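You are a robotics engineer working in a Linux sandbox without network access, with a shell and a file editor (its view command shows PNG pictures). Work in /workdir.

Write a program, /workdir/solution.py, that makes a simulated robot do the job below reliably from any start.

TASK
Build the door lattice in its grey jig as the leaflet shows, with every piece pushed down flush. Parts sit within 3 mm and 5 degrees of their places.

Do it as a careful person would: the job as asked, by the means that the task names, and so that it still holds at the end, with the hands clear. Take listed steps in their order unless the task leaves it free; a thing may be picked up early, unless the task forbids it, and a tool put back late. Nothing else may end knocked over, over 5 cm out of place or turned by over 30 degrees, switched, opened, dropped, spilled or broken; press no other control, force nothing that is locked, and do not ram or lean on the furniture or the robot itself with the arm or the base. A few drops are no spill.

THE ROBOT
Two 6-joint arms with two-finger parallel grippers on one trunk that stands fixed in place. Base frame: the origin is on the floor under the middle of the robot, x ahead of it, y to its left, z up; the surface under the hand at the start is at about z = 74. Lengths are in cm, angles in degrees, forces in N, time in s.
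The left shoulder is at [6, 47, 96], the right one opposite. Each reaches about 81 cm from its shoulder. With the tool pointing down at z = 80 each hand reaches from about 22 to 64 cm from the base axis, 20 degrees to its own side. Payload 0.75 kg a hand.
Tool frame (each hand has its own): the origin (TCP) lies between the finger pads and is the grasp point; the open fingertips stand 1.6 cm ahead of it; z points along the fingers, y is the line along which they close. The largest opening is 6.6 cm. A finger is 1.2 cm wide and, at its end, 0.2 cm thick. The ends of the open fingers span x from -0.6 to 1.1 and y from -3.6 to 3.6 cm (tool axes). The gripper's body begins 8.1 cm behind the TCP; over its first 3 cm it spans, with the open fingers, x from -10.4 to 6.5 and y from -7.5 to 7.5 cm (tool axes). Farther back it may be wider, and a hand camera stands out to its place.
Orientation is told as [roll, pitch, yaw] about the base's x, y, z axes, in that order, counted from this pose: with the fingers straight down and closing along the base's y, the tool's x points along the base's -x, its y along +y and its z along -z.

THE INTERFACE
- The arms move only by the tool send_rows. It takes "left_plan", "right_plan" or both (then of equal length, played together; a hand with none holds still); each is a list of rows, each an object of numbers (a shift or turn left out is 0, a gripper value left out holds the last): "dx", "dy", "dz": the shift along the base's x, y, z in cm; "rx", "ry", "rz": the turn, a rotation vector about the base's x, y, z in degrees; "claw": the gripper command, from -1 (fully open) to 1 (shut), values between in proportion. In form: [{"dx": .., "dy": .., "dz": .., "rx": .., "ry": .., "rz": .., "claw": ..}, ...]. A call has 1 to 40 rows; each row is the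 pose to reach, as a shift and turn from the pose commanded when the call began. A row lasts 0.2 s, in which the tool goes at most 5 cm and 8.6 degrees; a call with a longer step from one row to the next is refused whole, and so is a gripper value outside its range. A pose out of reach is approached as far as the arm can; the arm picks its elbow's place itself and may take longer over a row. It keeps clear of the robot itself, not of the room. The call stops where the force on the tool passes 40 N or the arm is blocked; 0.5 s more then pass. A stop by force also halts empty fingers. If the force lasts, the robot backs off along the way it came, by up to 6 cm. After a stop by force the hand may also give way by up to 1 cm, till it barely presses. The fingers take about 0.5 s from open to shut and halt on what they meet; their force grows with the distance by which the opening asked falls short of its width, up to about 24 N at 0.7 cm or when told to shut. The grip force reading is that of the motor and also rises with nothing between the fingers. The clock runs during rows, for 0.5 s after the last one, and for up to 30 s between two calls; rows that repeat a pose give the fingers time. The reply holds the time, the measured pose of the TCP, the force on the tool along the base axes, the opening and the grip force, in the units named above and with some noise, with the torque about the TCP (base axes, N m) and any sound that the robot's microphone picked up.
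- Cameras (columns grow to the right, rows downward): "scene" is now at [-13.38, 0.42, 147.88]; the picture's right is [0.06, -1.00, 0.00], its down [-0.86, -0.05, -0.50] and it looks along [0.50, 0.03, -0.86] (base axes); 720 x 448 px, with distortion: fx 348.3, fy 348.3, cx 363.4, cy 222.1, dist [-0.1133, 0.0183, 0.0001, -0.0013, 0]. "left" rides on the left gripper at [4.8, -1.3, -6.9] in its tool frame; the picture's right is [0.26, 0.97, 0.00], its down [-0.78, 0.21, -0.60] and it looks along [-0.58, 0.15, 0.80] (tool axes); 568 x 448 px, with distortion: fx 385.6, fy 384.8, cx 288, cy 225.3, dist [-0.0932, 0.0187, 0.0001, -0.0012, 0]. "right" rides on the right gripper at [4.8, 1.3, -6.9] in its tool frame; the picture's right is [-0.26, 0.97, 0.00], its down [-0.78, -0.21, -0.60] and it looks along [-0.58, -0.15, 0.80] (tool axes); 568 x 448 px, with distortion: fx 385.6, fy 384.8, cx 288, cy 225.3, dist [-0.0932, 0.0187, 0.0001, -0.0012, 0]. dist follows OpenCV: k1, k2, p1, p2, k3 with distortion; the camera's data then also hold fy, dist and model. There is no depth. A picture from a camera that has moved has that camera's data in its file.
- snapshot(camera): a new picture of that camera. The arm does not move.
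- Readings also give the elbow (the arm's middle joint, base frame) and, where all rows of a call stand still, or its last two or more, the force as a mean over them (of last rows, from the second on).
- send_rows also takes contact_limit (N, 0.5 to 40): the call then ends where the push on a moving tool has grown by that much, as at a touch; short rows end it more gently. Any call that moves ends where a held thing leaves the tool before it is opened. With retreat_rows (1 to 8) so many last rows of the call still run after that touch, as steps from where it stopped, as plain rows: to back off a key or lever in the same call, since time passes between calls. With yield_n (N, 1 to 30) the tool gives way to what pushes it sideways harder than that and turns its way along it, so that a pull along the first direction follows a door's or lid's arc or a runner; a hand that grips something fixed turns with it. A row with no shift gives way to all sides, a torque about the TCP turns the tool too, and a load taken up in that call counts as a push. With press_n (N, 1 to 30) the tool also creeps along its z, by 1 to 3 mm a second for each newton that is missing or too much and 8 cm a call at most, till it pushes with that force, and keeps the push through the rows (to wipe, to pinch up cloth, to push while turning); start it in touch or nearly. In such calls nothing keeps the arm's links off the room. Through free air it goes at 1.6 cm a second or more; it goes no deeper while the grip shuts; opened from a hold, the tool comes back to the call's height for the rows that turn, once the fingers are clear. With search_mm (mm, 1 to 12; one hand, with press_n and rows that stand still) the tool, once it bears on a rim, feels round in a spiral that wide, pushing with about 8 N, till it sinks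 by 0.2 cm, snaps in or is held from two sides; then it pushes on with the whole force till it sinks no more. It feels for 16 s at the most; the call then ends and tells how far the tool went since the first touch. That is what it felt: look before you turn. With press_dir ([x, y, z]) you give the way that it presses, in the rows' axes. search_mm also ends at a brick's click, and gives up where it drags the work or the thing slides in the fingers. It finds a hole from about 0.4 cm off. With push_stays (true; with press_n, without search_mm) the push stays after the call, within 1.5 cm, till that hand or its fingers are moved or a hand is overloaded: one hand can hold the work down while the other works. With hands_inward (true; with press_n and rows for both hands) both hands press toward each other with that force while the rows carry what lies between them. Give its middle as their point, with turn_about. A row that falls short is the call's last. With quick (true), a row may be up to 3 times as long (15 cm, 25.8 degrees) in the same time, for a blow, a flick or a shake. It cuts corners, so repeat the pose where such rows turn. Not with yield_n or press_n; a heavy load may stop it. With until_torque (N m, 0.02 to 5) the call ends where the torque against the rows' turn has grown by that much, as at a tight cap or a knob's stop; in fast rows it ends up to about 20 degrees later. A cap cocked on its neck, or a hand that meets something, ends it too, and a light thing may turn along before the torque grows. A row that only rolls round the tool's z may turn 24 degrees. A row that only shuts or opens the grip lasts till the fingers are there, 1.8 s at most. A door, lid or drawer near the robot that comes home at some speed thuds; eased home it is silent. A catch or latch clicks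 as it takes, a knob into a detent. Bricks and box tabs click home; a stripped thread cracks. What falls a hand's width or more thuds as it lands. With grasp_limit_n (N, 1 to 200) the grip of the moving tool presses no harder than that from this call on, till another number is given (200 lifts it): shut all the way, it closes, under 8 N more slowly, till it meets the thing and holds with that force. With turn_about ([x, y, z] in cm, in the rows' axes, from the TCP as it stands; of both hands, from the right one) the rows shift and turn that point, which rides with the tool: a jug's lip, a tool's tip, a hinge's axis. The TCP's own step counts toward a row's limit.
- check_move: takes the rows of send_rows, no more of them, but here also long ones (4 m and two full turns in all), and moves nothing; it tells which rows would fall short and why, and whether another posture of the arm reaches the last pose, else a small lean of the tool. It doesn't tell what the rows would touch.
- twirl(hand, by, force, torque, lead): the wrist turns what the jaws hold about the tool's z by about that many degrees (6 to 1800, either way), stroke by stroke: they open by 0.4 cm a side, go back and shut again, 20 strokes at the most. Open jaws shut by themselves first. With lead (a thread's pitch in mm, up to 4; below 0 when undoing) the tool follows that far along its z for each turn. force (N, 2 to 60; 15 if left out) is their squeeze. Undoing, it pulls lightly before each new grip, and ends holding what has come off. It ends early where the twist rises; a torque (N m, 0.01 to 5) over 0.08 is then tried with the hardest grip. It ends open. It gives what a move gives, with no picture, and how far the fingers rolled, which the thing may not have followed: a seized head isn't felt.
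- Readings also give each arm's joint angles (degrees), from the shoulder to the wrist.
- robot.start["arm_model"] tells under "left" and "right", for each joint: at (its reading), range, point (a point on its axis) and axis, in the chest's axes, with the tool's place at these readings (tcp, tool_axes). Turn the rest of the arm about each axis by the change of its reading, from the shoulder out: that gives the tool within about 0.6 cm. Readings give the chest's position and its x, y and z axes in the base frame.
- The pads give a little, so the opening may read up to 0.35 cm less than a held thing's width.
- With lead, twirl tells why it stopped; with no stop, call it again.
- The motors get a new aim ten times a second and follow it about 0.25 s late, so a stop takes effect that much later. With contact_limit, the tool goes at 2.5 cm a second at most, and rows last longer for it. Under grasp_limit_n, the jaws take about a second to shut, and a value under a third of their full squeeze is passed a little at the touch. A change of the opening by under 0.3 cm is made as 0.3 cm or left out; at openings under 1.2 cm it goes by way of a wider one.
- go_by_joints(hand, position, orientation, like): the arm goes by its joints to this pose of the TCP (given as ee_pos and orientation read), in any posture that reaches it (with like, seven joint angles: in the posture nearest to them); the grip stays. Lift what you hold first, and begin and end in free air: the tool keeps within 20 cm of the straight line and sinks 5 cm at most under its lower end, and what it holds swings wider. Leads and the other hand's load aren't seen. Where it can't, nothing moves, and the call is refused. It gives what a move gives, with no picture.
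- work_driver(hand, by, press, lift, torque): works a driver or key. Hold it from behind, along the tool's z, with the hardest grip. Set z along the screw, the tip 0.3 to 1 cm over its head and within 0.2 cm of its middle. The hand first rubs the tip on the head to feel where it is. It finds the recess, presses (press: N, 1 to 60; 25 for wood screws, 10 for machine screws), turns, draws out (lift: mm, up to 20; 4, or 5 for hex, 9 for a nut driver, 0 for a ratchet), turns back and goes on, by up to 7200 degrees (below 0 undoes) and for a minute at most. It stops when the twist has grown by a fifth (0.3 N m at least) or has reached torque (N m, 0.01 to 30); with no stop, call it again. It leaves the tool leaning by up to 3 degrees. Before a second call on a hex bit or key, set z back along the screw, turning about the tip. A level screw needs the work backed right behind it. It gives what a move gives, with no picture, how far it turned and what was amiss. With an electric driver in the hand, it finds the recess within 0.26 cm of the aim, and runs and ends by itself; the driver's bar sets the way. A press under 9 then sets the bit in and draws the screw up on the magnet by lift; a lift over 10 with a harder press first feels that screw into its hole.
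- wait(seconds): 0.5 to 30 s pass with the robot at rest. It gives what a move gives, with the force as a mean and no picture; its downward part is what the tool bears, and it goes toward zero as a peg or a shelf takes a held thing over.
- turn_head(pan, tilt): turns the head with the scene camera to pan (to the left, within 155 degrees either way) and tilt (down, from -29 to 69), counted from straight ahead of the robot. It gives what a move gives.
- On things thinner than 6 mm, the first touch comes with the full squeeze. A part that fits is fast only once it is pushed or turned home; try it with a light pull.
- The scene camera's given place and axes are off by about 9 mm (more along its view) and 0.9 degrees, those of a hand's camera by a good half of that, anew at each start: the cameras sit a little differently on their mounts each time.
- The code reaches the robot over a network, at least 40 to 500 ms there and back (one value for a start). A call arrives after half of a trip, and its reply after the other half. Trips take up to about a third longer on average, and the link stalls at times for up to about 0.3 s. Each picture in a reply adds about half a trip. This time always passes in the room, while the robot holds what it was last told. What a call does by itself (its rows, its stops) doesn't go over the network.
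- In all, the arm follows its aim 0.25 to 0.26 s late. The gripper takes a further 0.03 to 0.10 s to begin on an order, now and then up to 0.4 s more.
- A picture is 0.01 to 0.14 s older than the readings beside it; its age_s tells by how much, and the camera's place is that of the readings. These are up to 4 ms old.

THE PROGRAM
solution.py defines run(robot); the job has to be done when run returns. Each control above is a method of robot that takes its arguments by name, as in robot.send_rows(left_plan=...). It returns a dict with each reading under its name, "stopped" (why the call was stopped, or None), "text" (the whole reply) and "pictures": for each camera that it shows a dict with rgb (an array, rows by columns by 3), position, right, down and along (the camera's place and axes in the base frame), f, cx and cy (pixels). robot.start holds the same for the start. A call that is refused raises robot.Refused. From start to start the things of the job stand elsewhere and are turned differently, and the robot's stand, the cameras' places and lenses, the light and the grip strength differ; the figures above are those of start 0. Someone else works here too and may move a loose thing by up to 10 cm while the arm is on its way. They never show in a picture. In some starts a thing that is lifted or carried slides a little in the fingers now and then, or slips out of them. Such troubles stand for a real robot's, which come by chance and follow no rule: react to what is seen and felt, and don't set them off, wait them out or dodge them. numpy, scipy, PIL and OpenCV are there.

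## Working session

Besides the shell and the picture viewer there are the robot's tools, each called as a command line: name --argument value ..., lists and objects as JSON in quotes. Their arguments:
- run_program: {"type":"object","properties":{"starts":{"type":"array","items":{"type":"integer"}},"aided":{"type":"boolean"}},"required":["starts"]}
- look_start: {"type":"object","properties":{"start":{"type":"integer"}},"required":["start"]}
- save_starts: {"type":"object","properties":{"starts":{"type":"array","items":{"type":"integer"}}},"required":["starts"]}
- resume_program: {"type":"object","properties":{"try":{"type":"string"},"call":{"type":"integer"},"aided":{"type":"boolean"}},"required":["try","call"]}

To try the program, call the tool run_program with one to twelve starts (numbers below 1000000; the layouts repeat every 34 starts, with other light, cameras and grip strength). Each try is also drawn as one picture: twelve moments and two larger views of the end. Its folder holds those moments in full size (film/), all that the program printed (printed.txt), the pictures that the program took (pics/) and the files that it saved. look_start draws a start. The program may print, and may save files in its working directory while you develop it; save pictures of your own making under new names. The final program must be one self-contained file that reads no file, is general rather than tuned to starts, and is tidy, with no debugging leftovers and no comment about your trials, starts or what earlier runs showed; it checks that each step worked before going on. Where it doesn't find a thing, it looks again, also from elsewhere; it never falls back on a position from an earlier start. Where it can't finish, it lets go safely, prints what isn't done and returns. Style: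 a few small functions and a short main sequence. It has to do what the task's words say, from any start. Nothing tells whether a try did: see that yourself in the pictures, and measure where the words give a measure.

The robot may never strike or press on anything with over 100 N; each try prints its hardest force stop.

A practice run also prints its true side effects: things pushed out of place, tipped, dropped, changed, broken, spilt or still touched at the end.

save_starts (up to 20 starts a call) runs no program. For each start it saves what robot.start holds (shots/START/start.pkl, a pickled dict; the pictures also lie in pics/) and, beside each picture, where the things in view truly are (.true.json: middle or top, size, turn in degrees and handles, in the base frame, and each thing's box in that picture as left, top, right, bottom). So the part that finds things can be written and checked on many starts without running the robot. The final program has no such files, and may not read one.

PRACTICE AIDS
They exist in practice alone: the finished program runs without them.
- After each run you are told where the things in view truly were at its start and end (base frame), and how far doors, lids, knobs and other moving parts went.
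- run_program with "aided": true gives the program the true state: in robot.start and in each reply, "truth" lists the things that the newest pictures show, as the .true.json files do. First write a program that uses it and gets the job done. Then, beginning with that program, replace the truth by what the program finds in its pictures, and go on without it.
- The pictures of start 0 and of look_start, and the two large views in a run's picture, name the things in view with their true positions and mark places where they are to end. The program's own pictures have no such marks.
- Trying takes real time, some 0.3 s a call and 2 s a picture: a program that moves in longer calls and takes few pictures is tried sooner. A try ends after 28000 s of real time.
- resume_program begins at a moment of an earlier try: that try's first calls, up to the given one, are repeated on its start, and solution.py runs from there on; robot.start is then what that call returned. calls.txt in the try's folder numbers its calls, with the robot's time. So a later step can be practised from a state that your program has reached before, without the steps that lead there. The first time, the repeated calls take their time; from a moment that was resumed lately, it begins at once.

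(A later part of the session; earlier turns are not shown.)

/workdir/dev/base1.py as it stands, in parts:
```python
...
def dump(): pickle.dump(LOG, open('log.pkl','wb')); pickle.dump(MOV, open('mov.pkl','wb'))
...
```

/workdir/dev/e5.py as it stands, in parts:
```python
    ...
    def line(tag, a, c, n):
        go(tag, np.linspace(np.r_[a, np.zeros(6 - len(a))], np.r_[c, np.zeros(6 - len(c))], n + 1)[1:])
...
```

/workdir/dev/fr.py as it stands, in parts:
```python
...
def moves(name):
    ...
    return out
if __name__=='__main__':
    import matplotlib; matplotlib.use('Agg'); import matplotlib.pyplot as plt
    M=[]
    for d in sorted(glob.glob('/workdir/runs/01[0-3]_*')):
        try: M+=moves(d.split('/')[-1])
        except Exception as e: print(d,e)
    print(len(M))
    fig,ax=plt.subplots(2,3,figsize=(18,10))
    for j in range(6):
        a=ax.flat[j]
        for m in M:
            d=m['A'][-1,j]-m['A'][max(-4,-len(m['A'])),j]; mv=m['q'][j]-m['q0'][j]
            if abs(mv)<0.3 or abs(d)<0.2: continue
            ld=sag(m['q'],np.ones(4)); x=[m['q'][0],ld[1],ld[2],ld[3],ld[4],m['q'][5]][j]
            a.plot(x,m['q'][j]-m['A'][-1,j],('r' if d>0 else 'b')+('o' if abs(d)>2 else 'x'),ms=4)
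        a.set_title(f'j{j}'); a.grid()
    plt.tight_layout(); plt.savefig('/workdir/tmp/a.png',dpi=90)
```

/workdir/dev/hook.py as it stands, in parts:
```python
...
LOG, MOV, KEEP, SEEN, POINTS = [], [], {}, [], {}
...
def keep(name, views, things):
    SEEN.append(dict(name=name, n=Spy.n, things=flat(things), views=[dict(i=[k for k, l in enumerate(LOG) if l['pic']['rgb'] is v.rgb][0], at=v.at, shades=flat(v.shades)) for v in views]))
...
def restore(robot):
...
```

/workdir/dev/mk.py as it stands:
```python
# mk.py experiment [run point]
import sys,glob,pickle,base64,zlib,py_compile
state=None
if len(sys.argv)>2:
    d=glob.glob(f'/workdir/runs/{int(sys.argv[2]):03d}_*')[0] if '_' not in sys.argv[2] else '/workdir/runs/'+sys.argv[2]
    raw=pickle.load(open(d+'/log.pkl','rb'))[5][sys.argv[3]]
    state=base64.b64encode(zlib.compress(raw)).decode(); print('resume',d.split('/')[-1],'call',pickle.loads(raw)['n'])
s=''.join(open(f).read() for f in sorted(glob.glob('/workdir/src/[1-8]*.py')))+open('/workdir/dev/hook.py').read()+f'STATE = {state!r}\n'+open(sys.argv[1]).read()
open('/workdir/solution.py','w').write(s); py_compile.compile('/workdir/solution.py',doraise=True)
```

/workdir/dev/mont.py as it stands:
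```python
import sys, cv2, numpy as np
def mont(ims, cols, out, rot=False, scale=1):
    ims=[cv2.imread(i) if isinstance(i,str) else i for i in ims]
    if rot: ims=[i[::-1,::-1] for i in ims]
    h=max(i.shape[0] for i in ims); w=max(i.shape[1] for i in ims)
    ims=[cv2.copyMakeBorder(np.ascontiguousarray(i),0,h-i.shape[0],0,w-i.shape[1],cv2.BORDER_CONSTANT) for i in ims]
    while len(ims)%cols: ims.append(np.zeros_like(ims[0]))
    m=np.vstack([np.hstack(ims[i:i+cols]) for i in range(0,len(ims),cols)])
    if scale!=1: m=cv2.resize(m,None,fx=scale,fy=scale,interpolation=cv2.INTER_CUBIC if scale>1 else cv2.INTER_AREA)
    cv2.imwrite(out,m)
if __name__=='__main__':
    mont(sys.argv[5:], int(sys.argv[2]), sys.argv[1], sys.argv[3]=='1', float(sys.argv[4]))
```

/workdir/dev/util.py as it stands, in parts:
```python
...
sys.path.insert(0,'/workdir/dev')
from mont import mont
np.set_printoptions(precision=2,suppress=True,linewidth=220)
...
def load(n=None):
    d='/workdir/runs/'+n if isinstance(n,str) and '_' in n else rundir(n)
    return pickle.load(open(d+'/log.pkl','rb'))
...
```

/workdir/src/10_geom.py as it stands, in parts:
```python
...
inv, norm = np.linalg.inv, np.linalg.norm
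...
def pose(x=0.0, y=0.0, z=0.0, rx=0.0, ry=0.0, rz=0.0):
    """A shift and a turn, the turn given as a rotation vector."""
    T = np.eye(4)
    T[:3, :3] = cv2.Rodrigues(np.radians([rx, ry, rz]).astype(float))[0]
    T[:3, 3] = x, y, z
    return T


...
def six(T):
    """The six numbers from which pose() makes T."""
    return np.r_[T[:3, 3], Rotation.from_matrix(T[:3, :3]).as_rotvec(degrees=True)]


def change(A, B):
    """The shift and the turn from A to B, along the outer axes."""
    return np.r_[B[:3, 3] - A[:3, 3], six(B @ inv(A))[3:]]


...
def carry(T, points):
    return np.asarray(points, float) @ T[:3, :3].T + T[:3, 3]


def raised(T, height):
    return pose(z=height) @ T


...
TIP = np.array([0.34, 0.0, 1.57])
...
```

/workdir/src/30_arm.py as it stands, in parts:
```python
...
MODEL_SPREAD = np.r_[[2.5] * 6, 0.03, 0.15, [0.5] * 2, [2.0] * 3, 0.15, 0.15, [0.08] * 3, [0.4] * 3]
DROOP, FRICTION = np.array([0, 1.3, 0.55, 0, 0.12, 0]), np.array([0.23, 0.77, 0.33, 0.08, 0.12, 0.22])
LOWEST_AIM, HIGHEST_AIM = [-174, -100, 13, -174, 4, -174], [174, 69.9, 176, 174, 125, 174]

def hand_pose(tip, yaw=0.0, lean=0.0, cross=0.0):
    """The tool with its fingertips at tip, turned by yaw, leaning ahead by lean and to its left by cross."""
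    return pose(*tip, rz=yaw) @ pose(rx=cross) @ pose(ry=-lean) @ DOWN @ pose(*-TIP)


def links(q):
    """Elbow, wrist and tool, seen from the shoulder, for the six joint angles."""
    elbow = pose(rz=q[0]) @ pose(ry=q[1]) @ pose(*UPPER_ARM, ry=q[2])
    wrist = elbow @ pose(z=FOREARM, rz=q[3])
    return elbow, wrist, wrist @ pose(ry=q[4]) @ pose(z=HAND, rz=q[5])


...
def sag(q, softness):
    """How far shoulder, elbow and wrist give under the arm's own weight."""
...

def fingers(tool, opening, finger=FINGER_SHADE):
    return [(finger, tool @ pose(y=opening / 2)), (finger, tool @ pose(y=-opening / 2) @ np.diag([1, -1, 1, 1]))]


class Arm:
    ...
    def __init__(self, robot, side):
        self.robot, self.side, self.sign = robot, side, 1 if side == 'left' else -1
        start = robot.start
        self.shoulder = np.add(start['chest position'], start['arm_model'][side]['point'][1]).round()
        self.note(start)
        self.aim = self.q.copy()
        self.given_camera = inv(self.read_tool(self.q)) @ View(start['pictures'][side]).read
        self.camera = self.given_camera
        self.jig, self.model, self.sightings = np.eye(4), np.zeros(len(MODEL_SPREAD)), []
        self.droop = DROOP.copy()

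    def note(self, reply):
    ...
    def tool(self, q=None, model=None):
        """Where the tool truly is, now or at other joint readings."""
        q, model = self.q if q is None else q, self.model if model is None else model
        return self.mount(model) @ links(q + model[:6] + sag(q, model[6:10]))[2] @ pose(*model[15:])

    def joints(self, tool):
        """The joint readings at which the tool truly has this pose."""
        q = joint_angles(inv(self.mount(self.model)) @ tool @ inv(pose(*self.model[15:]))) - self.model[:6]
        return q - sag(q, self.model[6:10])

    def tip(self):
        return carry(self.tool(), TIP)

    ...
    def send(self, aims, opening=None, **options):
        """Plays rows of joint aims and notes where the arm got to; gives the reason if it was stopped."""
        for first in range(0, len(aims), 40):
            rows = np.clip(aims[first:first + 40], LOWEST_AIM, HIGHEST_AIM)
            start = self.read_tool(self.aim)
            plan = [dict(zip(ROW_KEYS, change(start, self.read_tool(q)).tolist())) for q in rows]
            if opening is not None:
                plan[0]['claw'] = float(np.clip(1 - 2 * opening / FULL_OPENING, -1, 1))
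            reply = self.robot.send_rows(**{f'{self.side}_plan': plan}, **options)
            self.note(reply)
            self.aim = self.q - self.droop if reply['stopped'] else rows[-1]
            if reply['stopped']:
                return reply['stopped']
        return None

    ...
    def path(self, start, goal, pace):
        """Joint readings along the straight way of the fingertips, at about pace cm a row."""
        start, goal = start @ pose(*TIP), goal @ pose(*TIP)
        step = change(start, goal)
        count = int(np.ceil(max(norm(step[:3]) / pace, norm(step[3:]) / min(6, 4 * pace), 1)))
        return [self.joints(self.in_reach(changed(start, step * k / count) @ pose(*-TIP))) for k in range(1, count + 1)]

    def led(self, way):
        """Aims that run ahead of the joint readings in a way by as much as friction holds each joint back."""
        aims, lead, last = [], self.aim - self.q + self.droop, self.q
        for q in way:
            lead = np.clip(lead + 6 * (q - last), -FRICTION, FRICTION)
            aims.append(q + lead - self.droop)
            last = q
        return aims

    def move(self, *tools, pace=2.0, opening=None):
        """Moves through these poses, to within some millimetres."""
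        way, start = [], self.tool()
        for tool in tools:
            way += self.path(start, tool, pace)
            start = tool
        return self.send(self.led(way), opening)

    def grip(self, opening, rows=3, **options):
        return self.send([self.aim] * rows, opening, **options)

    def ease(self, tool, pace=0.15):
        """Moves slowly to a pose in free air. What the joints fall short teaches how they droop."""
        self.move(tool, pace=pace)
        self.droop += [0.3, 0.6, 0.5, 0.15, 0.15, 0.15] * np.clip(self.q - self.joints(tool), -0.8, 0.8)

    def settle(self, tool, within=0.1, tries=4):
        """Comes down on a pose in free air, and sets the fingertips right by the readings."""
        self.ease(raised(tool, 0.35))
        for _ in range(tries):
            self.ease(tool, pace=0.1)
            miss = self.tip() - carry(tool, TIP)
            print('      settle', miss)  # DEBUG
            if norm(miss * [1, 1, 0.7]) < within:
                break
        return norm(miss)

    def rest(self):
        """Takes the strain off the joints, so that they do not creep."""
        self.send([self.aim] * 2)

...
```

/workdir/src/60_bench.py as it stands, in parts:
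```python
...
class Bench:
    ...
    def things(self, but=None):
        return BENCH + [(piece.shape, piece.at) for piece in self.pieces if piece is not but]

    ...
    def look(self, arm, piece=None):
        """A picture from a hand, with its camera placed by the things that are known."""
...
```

```bash
cd /workdir && cat >> dev/mont.py <<'EOF'
def plot(series, title='', size=(600, 420), lines=False):
    """series: list of (x, y, colour)"""
    W,H=size; im=np.full((H,W,3),255,np.uint8)
    xs=np.concatenate([np.ravel(s[0]) for s in series]); ys=np.concatenate([np.ravel(s[1]) for s in series])
    x0,x1,y0,y1=xs.min(),xs.max(),ys.min(),ys.max(); x1+=1e-6; y1+=1e-6
    X=lambda x:(45+(np.array(x)-x0)/(x1-x0)*(W-60)).astype(int); Y=lambda y:(H-25-(np.array(y)-y0)/(y1-y0)*(H-50)).astype(int)
    def ticks(a,b):
        st=10**np.floor(np.log10((b-a)/3)); st*=5 if (b-a)/st>20 else 2 if (b-a)/st>10 else 1
        return np.arange(np.ceil(a/st),b/st)*st
    for t in ticks(x0,x1): cv2.line(im,(int(X(t)),20),(int(X(t)),H-20),(225,225,225)); cv2.putText(im,f'{t:.3g}',(int(X(t))-10,H-5),0,.4,(0,0,0))
    for t in ticks(y0,y1): cv2.line(im,(40,int(Y(t))),(W,int(Y(t))),(225,225,225)); cv2.putText(im,f'{t:.3g}',(2,int(Y(t))+4),0,.4,(0,0,0))
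    for x,y,c in series:
        P=np.c_[X(np.ravel(x)),Y(np.ravel(y))]
        if lines: cv2.polylines(im,[P.astype(np.int32)],False,c,1,cv2.LINE_AA)
        for p in P: cv2.circle(im,tuple(map(int,p)),2,c,-1)
    cv2.putText(im,title,(50,15),0,.55,(0,0,0)); return im
EOF
sed -i 's/from mont import mont/from mont import mont, plot/' dev/util.py
python3 - <<'EOF'
import re
s=open('/workdir/dev/fr.py').read()
i=s.index("if __name__")
s=s[:i]+'''if __name__=='__main__':
    M=[]
    for d in sorted(glob.glob('/workdir/runs/01[0-3]_*')):
        try: M+=moves(d.split('/')[-1])
        except Exception as e: print(d,e)
    print(len(M)); ims=[]
    for j in range(6):
        S=[]
        for m in M:
            d=m['A'][-1,j]-m['A'][max(-4,-len(m['A'])),j]; mv=m['q'][j]-m['q0'][j]
            if abs(mv)<0.3 or abs(d)<0.2: continue
            ld=sag(m['q'],np.ones(4)); x=[m['q'][0],ld[1],ld[2],ld[3],ld[4],m['q'][5]][j]
            S.append((x,np.clip(m['q'][j]-m['A'][-1,j],-3,3),[[(255,0,0),(255,200,0)],[(0,0,255),(0,180,255)]][int(d>0)][int(abs(d)<2)]))
        ims.append(plot(S,f'j{j}'))
    mont(ims,3,'/workdir/tmp/a.png')
'''
open('/workdir/dev/fr.py','w').write(s)
EOF
python3 dev/fr.py
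```

```text
1213
```

View /workdir/tmp/a.png

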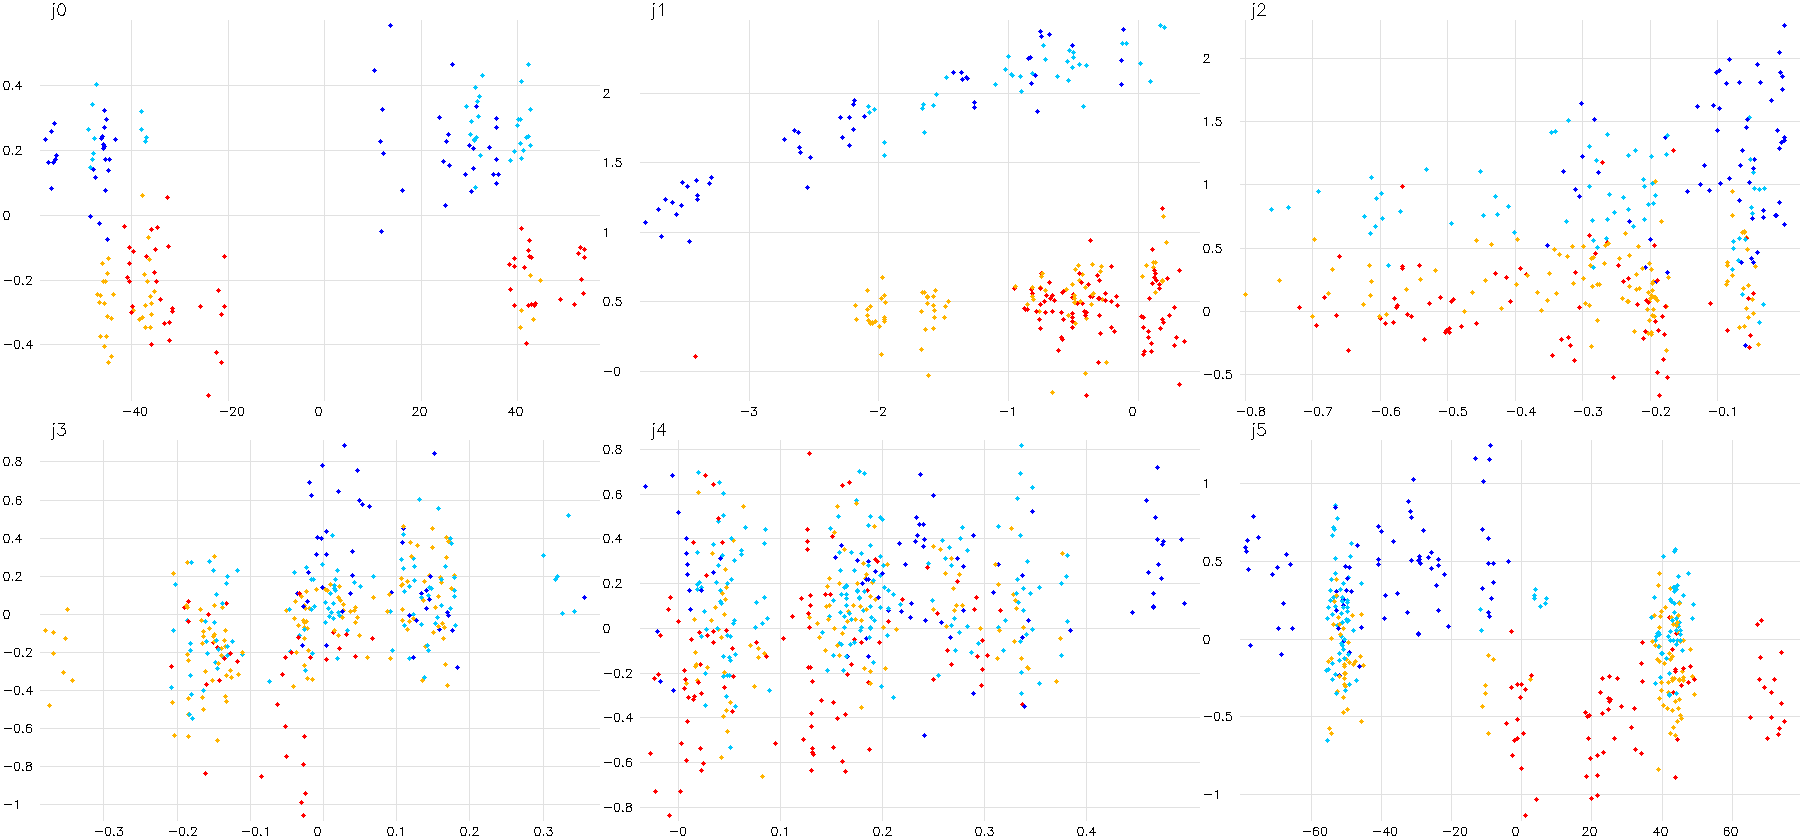

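```bash
cd /workdir && cat > dev/fr2.py <<'EOF'
__name__='x'
exec(open('/workdir/dev/fr.py').read())
def jac(q):
    T=links(q)[2]; J=np.array([change(T,links(q+1e-3*e)[2])/1e-3 for e in np.eye(6)]).T
    return np.r_[J[:3]/100*57.2958,J[3:]]
M=[]
for d in sorted(glob.glob('/workdir/runs/01[0-3]_*')): M+=moves(d.split('/')[-1])
for m in M:
    m['tau']=jac(m['q']).T@np.r_[m['F'],m['M']]; m['ld']=sag(m['q'],np.ones(4))+[0,8,3.3,0,0,0]
ims=[]
for j in range(6):
    S=[]
    for m in M:
        d=m['A'][-1,j]-m['A'][max(-4,-len(m['A'])),j]; mv=m['q'][j]-m['q0'][j]
        if abs(mv)<0.5 or abs(d)<0.4: continue
        x=[m['q'][0],*m['ld'][1:5],m['q'][5]][j]
        S.append((x,m['tau'][j],[[(255,0,0),(255,200,0)],[(0,0,255),(0,180,255)]][int(d>0)][int(abs(d)<2)]))
    ims.append(plot(S,f'j{j}'))
    X=np.array([[m['tau'][j],m['ld'][j],1] for m in M]); y=np.array([m['q'][j]-m['A'][-1,j] for m in M])
    ok=np.abs(y)<3
    for _ in range(3):
        c=np.linalg.lstsq(X[ok],y[ok],rcond=None)[0]; r=y-X@c; ok=np.abs(r)<3*r[ok].std()
    print(j,np.round(c,3).tolist(),r[ok].std().round(3),ok.mean().round(2))
mont(ims,3,'/workdir/tmp/a.png')
EOF
python3 dev/fr2.py
```

```text
0 [0.182, 0.0, 0.007] 0.177 1.0
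1 [0.204, -0.005, 1.015] 0.498 0.99
2 [0.163, 0.163, 0.028] 0.246 0.98
3 [0.33, 1.095, 0.03] 0.295 1.0
4 [-0.005, 0.439, 0.01] 0.253 1.0
5 [2.356, 0.0, -0.069] 0.351 1.0
```

View /workdir/tmp/a.png

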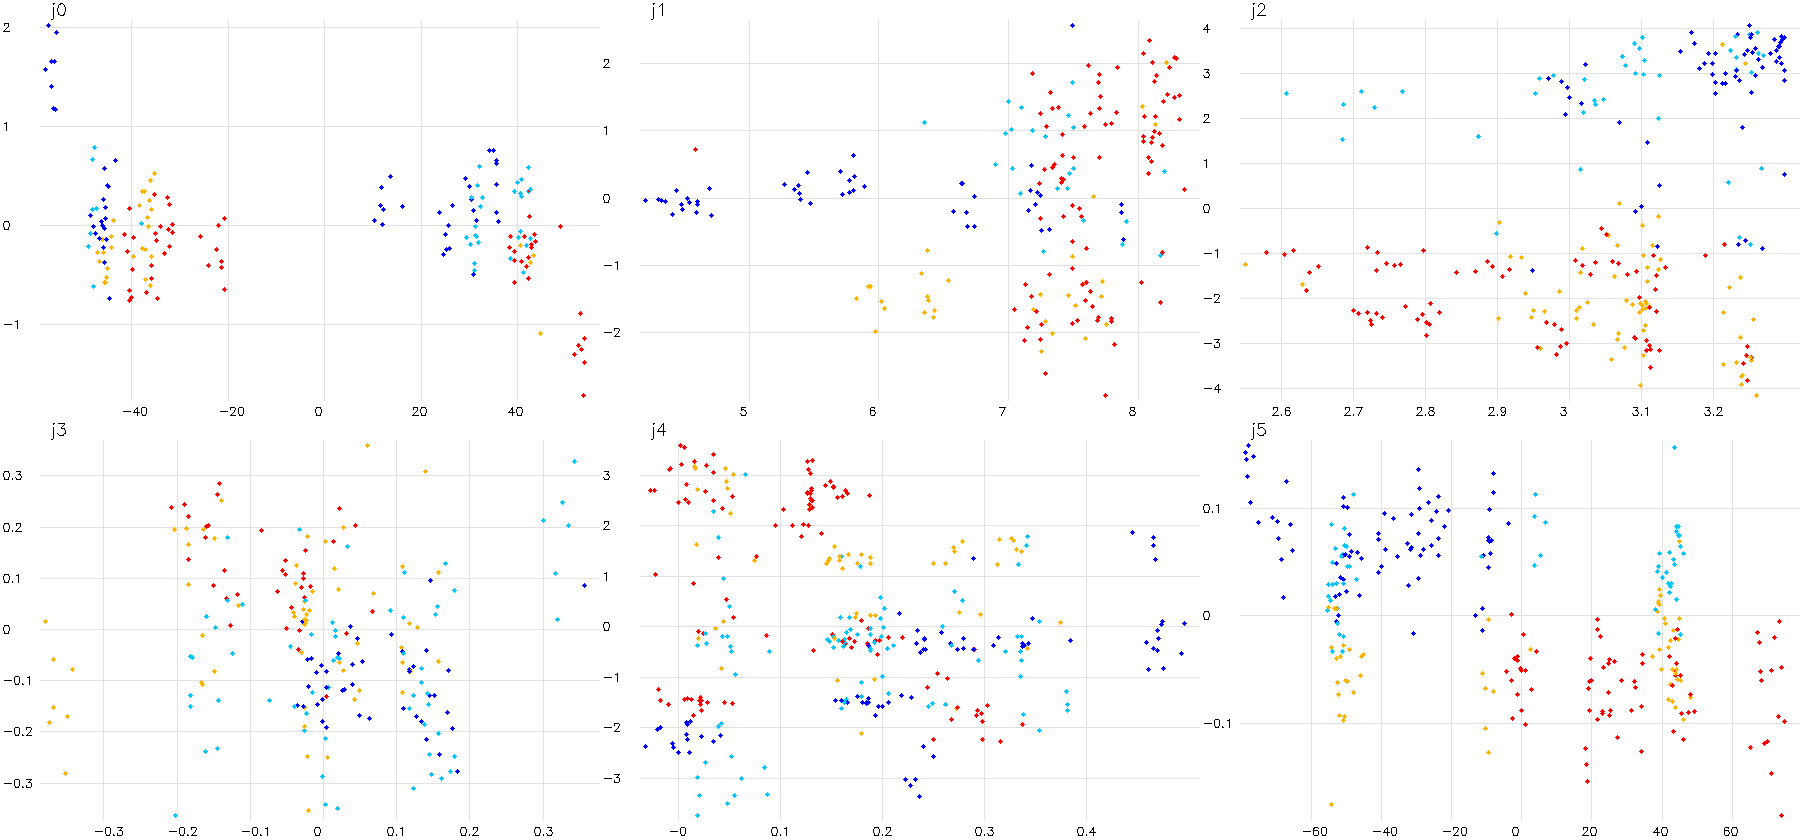

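```bash
cd /workdir && cat > dev/fr3.py <<'EOF'
__name__='x'
exec(open('/workdir/dev/fr.py').read())
import os
if os.path.exists('/workdir/tmp/M.pkl'): M=pickle.load(open('/workdir/tmp/M.pkl','rb'))
else:
    M=[]
    for d in sorted(glob.glob('/workdir/runs/01[0-3]_*')): M+=moves(d.split('/')[-1])
    pickle.dump(M,open('/workdir/tmp/M.pkl','wb'))
M=[m for m in M if m['q'][1]>25]
for m in M:
    m['ld']=np.array([sag(a,np.ones(4)) for a in m['A']])
    T=links(m['q'])[2]@pose(*TIP); J=np.array([change(T,links(m['q']+1e-3*e)[2]@pose(*TIP))/1e-3 for e in np.eye(6)]).T
    Rz=pose(rz=-m['q'][0])[:3,:3]; m['J']=np.r_[Rz@J[:3],Rz@J[3:]]
    m['v']=(m['A'][-1]-m['A'][-2])
def pred(m,p):
    p=p.reshape(5,6); q=m['q0']
    for a,ld in zip(m['A'][1:],m['ld'][1:]):
        d=p[0]+p[1]*ld; f=np.abs(p[2]+p[3]*ld)
        q=np.clip(q,a+d-f,a+d+f)
    return q-p[4]*m['v']
p0=np.r_[DROOP,np.zeros(6),FRICTION,np.zeros(6),np.zeros(6)]
def res(p): return np.array([m['J']@(m['q']-pred(m,p)) for m in M])
slow=np.array([np.abs(m['v']).max()<0.8 for m in M]); print(len(M),slow.sum())
r=res(p0); print('old',r[slow].std(0),r[slow].mean(0),r[~slow].std(0),r[~slow].mean(0))
s=least_squares(lambda p:np.r_[(res(p)/[.1,.1,.1,.3,.3,.3]).ravel(),(p-p0)/.5],p0,loss='soft_l1',max_nfev=12)
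r=res(s.x); print('new',r[slow].std(0),r[slow].mean(0),r[~slow].std(0)); np.set_printoptions(precision=3); print(s.x.reshape(5,6))
for run in sorted({m['run'] for m in M}):
    for sd in ('left','right'):
        k=np.array([m['run']==run and m['s']==sd for m in M])
        if k.sum(): print(run,sd,k.sum(),r[k].mean(0).round(2),r[k].std(0).round(2))
EOF
time python3 dev/fr3.py
```

```text
1180 1031
old [0.08 0.06 0.12 0.17 0.2  0.17] [ 0.    0.01 -0.02  0.05 -0.   -0.02] [0.14 0.11 0.16 0.13 0.3  0.23] [-0.02 -0.01 -0.06 -0.02  0.03  0.01]
new [0.06 0.05 0.09 0.13 0.17 0.15] [ 0.    0.    0.    0.    0.01 -0.  ] [0.11 0.1  0.11 0.14 0.23 0.17]
[[-0.019  1.467  0.615  0.033 -0.048 -0.05 ]
 [-0.     0.166  0.132  0.87   0.565  0.   ]
 [ 0.291  0.829  0.374  0.126  0.042  0.239]
 [ 0.     0.052 -0.054  0.345  0.28   0.   ]
 [-0.077  0.028  0.031  0.068  0.017  0.043]]
010_start2 left 52 [ 0.02  0.02 -0.    0.01 -0.04 -0.03] [0.07 0.06 0.1  0.14 0.16 0.15]
010_start2 right 54 [-0.01 -0.    0.03 -0.07 -0.01  0.06] [0.08 0.07 0.1  0.15 0.21 0.16]
010_start3 left 49 [-0.    0.01  0.01  0.    0.02  0.03] [0.08 0.05 0.11 0.12 0.23 0.15]
010_start3 right 48 [-0.   -0.03 -0.03 -0.04  0.04 -0.05] [0.07 0.05 0.09 0.1  0.19 0.16]
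010_start4 left 50 [0.   0.02 0.01 0.03 0.   0.01] [0.1  0.09 0.11 0.13 0.22 0.17]
010_start4 right 4 [-0.12  0.01 -0.1  -0.05 -0.03  0.07] [0.04 0.04 0.02 0.1  0.07 0.08]
010_start5 left 51 [ 0.01 -0.01  0.02 -0.04 -0.   -0.02] [0.06 0.07 0.09 0.13 0.2  0.14]
010_start5 right 50 [ 0.02 -0.   -0.02 -0.03 -0.01  0.01] [0.07 0.05 0.07 0.12 0.15 0.18]
010_start6 left 46 [-0.03  0.01  0.02 -0.02  0.06  0.01] [0.12 0.1  0.24 0.14 0.29 0.18]
010_start6 right 51 [-0.   -0.01  0.   -0.07 -0.02  0.01] [0.09 0.06 0.09 0.15 0.2  0.2 ]
010_start7 left 50 [-0.02 -0.02 -0.02 -0.03  0.04 -0.  ] [0.08 0.07 0.1  0.13 0.19 0.14]
010_start7 right 51 [-0.02 -0.   -0.02 -0.01  0.03  0.  ] [0.06 0.06 0.08 0.13 0.17 0.18]
010_start8 left 46 [-0.01 -0.01  0.02 -0.06 -0.03  0.  ] [0.09 0.07 0.09 0.1  0.26 0.12]
010_start8 right 51 [ 0.   -0.01  0.01 -0.04  0.02 -0.01] [0.08 0.08 0.1  0.16 0.21 0.19]
010_start9 left 4 [ 0.05 -0.   -0.01  0.03 -0.12 -0.1 ] [0.06 0.06 0.03 0.08 0.2  0.12]
011_start2 left 289 [-0.    0.01  0.    0.04  0.01 -0.02] [0.04 0.05 0.03 0.13 0.13 0.16]
012_start2 left 200 [ 0.    0.    0.01  0.01  0.   -0.  ] [0.05 0.04 0.03 0.12 0.13 0.12]
013_start0 left 25 [ 0.01 -0.   -0.04  0.01 -0.01 -0.04] [0.11 0.04 0.13 0.12 0.25 0.13]
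013_start0 right 9 [ 0.03 -0.    0.03 -0.06  0.   -0.04] [0.06 0.04 0.06 0.1  0.12 0.07]
real	0m18.092s
user	0m18.939s
sys	0m0.178s
```

```bash
cd /workdir && python3 - <<'EOF'
s=open('src/30_arm.py').read()
s=s.replace("DROOP, FRICTION = np.array([0, 1.3, 0.55, 0, 0.12, 0]), np.array([0.23, 0.77, 0.33, 0.08, 0.12, 0.22])\n","")
s=s.replace('''def fingers(tool''','''def droop_and_friction(q):
    """How far each joint hangs from its aim, and how much farther friction holds it back."""
    load = sag(q, np.ones(4))
    return ([0, 1.467, 0.615, 0.03, -0.05, -0.05] + load * [0, 0.166, 0.132, 0.87, 0.565, 0],
            [0.28, 0.83, 0.37, 0.12, 0.06, 0.23] + load * [0, 0.052, 0, 0, 0.2, 0])


def fingers(tool''')
s=s.replace("        self.droop = DROOP.copy()\n","")
s=s.replace("self.aim = self.q - self.droop if","self.aim = self.q - droop_and_friction(self.q)[0] if")
i=s.index("        aims, lead, last ="); j=s.index("    def move(")
s=s[:i]+'''        droop, friction = droop_and_friction(self.q)
        last = np.clip(self.q, self.aim + droop - friction, self.aim + droop + friction)
        aims, lead = [], (self.aim + droop - last) / friction
        for q in way:
            droop, friction = droop_and_friction(q)
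            lead, last = np.clip(lead + (q - last) / 0.04, -1, 1), q
            aims.append(q + lead * friction - droop)
        return aims

'''+s[j:]
i=s.index("    def ease("); j=s.index("    def rest(")
s=s[:i]+'''    def settle(self, tool, within=0.1, tries=4):
        """Comes down on a pose in free air, and sets the fingertips right by the readings."""
        shift = np.zeros(3)
        for _ in range(tries):
            self.move(pose(*shift) @ raised(tool, 0.3), pose(*shift) @ tool, pace=0.15)
            miss = self.tip() - carry(tool, TIP)
            print('      settle', miss)  # DEBUG
            if norm(miss * [1, 1, 0.7]) < within:
                break
            shift -= 0.5 * miss
        return norm(miss)

'''+s[j:]
open('src/30_arm.py','w').write(s)
EOF
cat > dev/e5.py <<'EOF'
def main(robot):
    b = restore(robot)
    L, R = b.arms
    p = b.pieces[0]; goal = p.goal
    held = inv(L.tool()) @ pose(-10.19, 0.04, 1.52, rz=-89.9)
    def where(tag):
        r = MOV[-1]['r']
        print(tag, six(inv(goal) @ L.tool() @ held), 'F', np.array(r['left_wrist_force']), L.opening)
    def go(tag, steps):
        L.send(L.led([L.joints(goal @ pose(*s) @ inv(held)) for s in steps])); where(tag)
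    def line(tag, a, c, n):
        go(tag, np.linspace(np.r_[a, np.zeros(6 - len(a))], np.r_[c, np.zeros(6 - len(c))], n + 1)[1:])
    def see(tag):
        p.at = L.tool() @ held
        vs = [b.look(a, p) for a in (R,)]
        keep(tag, vs, b.things(p) + [(p.shape, p.at)])
    L.rest(); where('start')
    line('off', (0, 0, 1.6), (0.25, 0.25, 1.6), 4)
    z = 0.2
    line('down', (0.25, 0.25, 1.6), (0.25, 0.25, z), 8)
    see('down')
    line('-y', (0.25, 0.25, z), (0.25, -0.7, z), 8)
    see('-y')
    line('+y', (0.25, -0.7, z), (0.25, 0.7, z), 10)
    line('0', (0.25, 0.7, z), (0.25, 0, z), 5)
    see('+y')
    z = -0.3
    line('-x', (0.25, 0, z), (-0.7, 0, z), 6)
    see('-x')
    line('-y', (-0.7, 0, z), (-0.7, -0.7, z), 6)
    line('+y', (-0.7, -0.7, z), (-0.7, 0.7, z), 10)
    line('0', (-0.7, 0.7, z), (0, 0, z), 5)
    see('end')
EOF
python3 dev/mk.py dev/e5.py 13 hover
```

```text
resume 013_start0 call 67
```

resume_program --try "013_start0" --call 67

```text
start 0: the program ran to its end; ended at 150 s after 20 calls; force stops 0; side effects: lt low0 is still touched; picture: runs/016_start0/film.png
truly, at the start (base frame, cm): 
truly, at the end (base frame, cm): 
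start [-0.06  0.04  1.7  -0.   -0.1   0.1 ] F [ 7.8 -8.6 -2.5] 1.12
off [ 0.16  0.23  1.54 -0.09  0.3   0.01] F [-12.9  14.2   1.3] 1.12
down [ 0.4   0.37  0.76  0.37 -0.41  0.03] F [ 3.  -2.5  7.7] 1.12
    look right 0.83 [ 0.    0.05 -0.03  0.04 -0.02 -0.03]
-y [ 0.16 -0.15  0.5   0.47 -0.4   0.14] F [ 15.2 -14.8  -4.4] 1.12
    look right 0.81 [-0.01  0.04 -0.01  0.05 -0.03 -0.03]
+y [ 0.47  0.07  0.32 -0.84  0.21 -0.47] F [-16.1  16.    4.3] 1.12
0 [ 0.51  0.03  0.31 -0.01 -0.2  -0.1 ] F [ 14.5 -15.9  -4.6] 1.12
    look right 0.83 [-0.02  0.05 -0.03  0.05 -0.01 -0.01]
-x [-0.09 -0.02  0.37  0.56 -1.13 -0.07] F [ 1.2 -4.2 -2.5] 1.12
    look right 0.82 [-0.02  0.05 -0.03  0.06 -0.02 -0.01]
-y [-0.07 -0.17  0.48  1.3  -1.53  0.27] F [ 17.6 -19.6  -6.3] 1.12
+y [-0.04  0.03  0.28  0.01 -0.33 -0.75] F [-16.1  14.8   7.1] 1.12
0 [-0.02  0.04  0.27  0.1  -0.01 -0.12] F [-10.7  12.5   8.3] 1.12
    look right 0.83 [ 0.    0.04 -0.04 -0.03 -0.01 -0.01]
```

```bash
cd /workdir && python3 dev/zoom.py 16 0 6 0 -10.2,-11,0.3 -10.2,11,0.3
```

```text
(no output)
```

View /workdir/tmp/s.png

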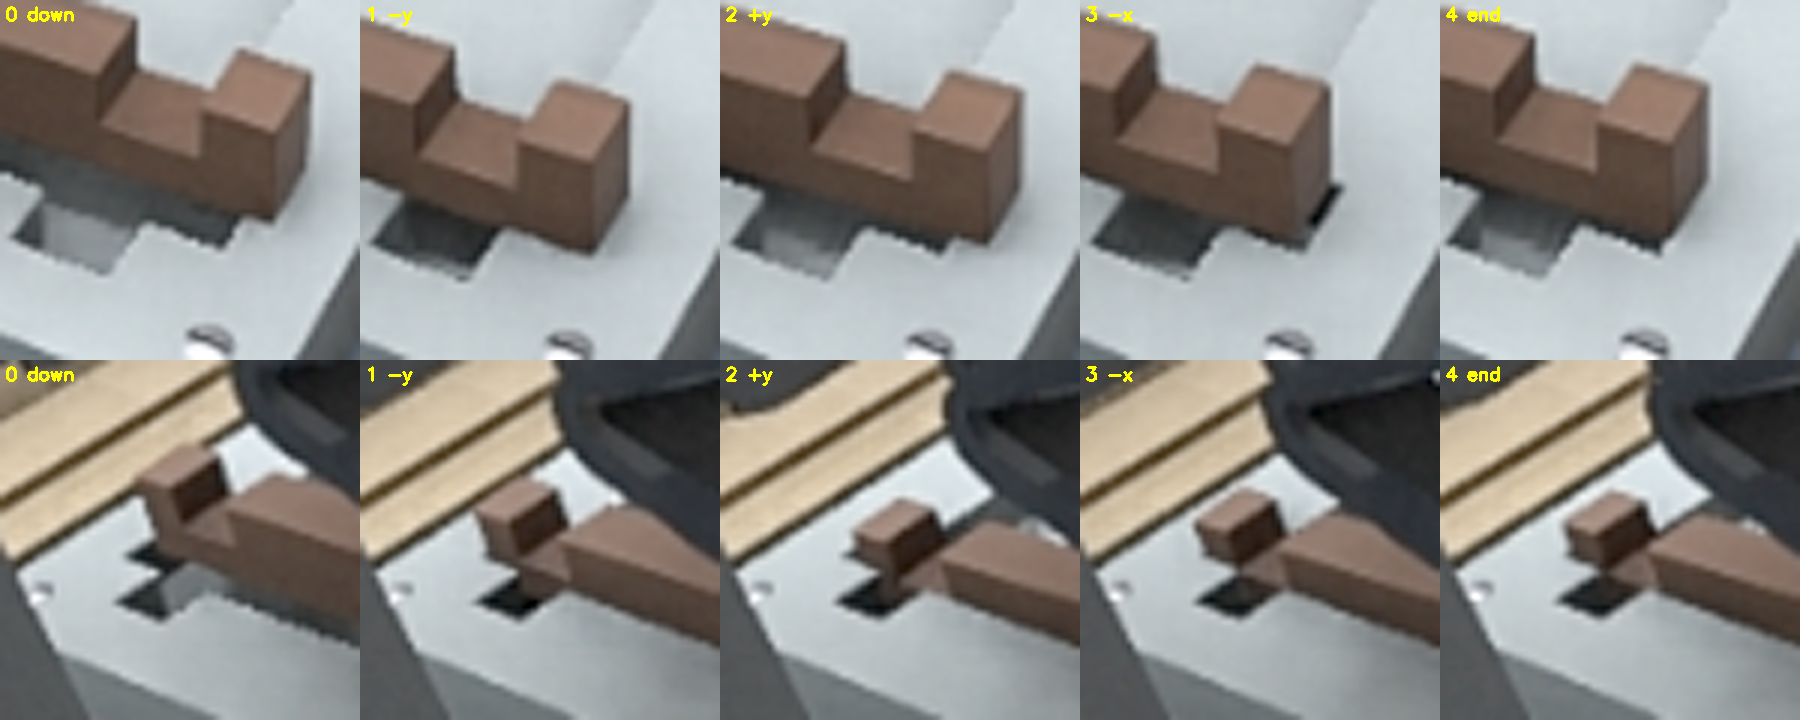

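```bash
cd /workdir && cat > dev/e5.py <<'EOF'
def main(robot):
    b = restore(robot)
    L, R = b.arms
    p = b.pieces[0]; goal = p.goal
    held = inv(L.tool()) @ pose(-10.19, 0.04, 1.52, rz=-89.9)
    def where(tag):
        r = MOV[-1]['r']
        print(tag, six(inv(goal) @ L.tool() @ held), 'tip', L.tip(), 'F', np.array(r['left_wrist_force']), L.opening)
    def go(tag, steps):
        L.send(L.led([L.joints(goal @ pose(*s) @ inv(held)) for s in steps])); where(tag)
    def line(tag, a, c, n):
        go(tag, np.linspace(np.r_[a, np.zeros(6 - len(a))], np.r_[c, np.zeros(6 - len(c))], n + 1)[1:])
    def see(tag):
        p.at = goal
        vs = [b.look(a, p) for a in (R,)]
        keep(tag, vs, b.things(p) + [(p.shape, p.at)])
    L.rest(); where('start')
    line('off', (0, 0, 1.6), (0.25, 0.3, 1.6), 4)
    line('down', (0.25, 0.3, 1.6), (0.25, 0.3, 1.05), 4)
    L.grip(2.2)
    L.move(raised(L.tool(), 3))
    see('released')
    def T(x, y, z): return hand_pose((-10.2 + x, 7.3 + y, z), -40, 20)
    L.move(T(0.2, 0, 3.5), opening=0)
    L.move(T(0.2, 0, 2.2), pace=0.4); where('over')
    z = 0.9
    L.move(T(0.2, 0, z), pace=0.2); where('on')
    see('on')
    def drag(tag, *pts):
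        way = []
        for a, c in zip(pts, pts[1:]): way += L.path(T(*a), T(*c), 0.15)
        L.send(L.led(way)); where(tag)
    drag('-x', (0.2, 0, z), (-0.6, 0, z)); see('-x')
    z = 0.3
    drag('+y', (-0.6, 0, 0.9), (0, 0.3, z), (0, 0.8, z)); see('+y')
    drag('+x', (0, 0.8, z), (0.7, 0.8, z)); see('+x')
    drag('-x', (0.7, 0.8, z), (-0.7, 0.8, z), (0, 0.3, z)); see('-x')
EOF
python3 dev/mk.py dev/e5.py 13 hover
```

```text
resume 013_start0 call 67
```

resume_program --try "013_start0" --call 67

```text
start 0: the program ran to its end; ended at 155 s after 24 calls; force stops 0; side effects: lt low0 is still touched; picture: runs/017_start0/film.png
truly, at the start (base frame, cm): 
truly, at the end (base frame, cm): 
start [-0.06  0.04  1.69 -0.   -0.1   0.1 ] tip [-10.05   0.05   1.53] F [ 7.8 -8.6 -2.5] 1.12
off [ 0.14  0.28  1.54 -0.09  0.29 -0.19] tip [-9.81 -0.16  1.38] F [-13.3  14.2   1.3] 1.12
down [ 0.16  0.23  0.92 -0.09  0.2  -0.06] tip [-9.86 -0.17  0.76] F [-4.   4.6  2.1] 1.12
    look right 0.84 [-0.02  0.05 -0.03  0.04 -0.   -0.01]
over [-7.24  0.19  2.45 -0.26 -0.22 49.94] tip [-9.93  7.31  2.29] F [ 2.8 -1.4  3. ] 0.0
on [-7.04  0.18  1.74 -0.48 -0.66 49.83] tip [-9.94  7.11  1.58] F [-1.7  2.4  8.9] 0.0
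    look right 0.87 [ 0.    0.04 -0.04  0.04 -0.03 -0.03]
-x [-7.03 -0.49  1.48 -0.19 -0.74 49.95] tip [-10.61   7.1    1.32] F [ 7.1 -8.7 -2.7] 0.0
    look right 0.88 [-0.    0.05 -0.03  0.05 -0.03 -0.02]
+y [-7.   -0.36  1.45 -0.52 -1.48 49.14] tip [-10.48   7.07   1.29] F [ 6.3 -9.6  1.4] 0.0
    look right 0.88 [-0.    0.04 -0.03  0.06 -0.03 -0.01]
+x [-7.08 -0.34  1.41 -0.59 -0.61 49.12] tip [-10.46   7.16   1.24] F [-14.7  11.9  12.2] 0.0
    look right 0.88 [ 0.02  0.03 -0.06 -0.04 -0.02 -0.01]
-x [-7.4  -0.57  1.27 -0.56  0.09 49.52] tip [-10.69   7.47   1.11] F [-17.3  16.9  14.8] 0.0
    look right 0.89 [ 0.03  0.03 -0.06 -0.04 -0.03 -0.01]
```

```bash
cd /workdir && python3 dev/zoom.py 17 0 6 0 -10.2,-11,0.3 -10.2,11,0.3 -10.2,7,1.3
```

```text
(no output)
```

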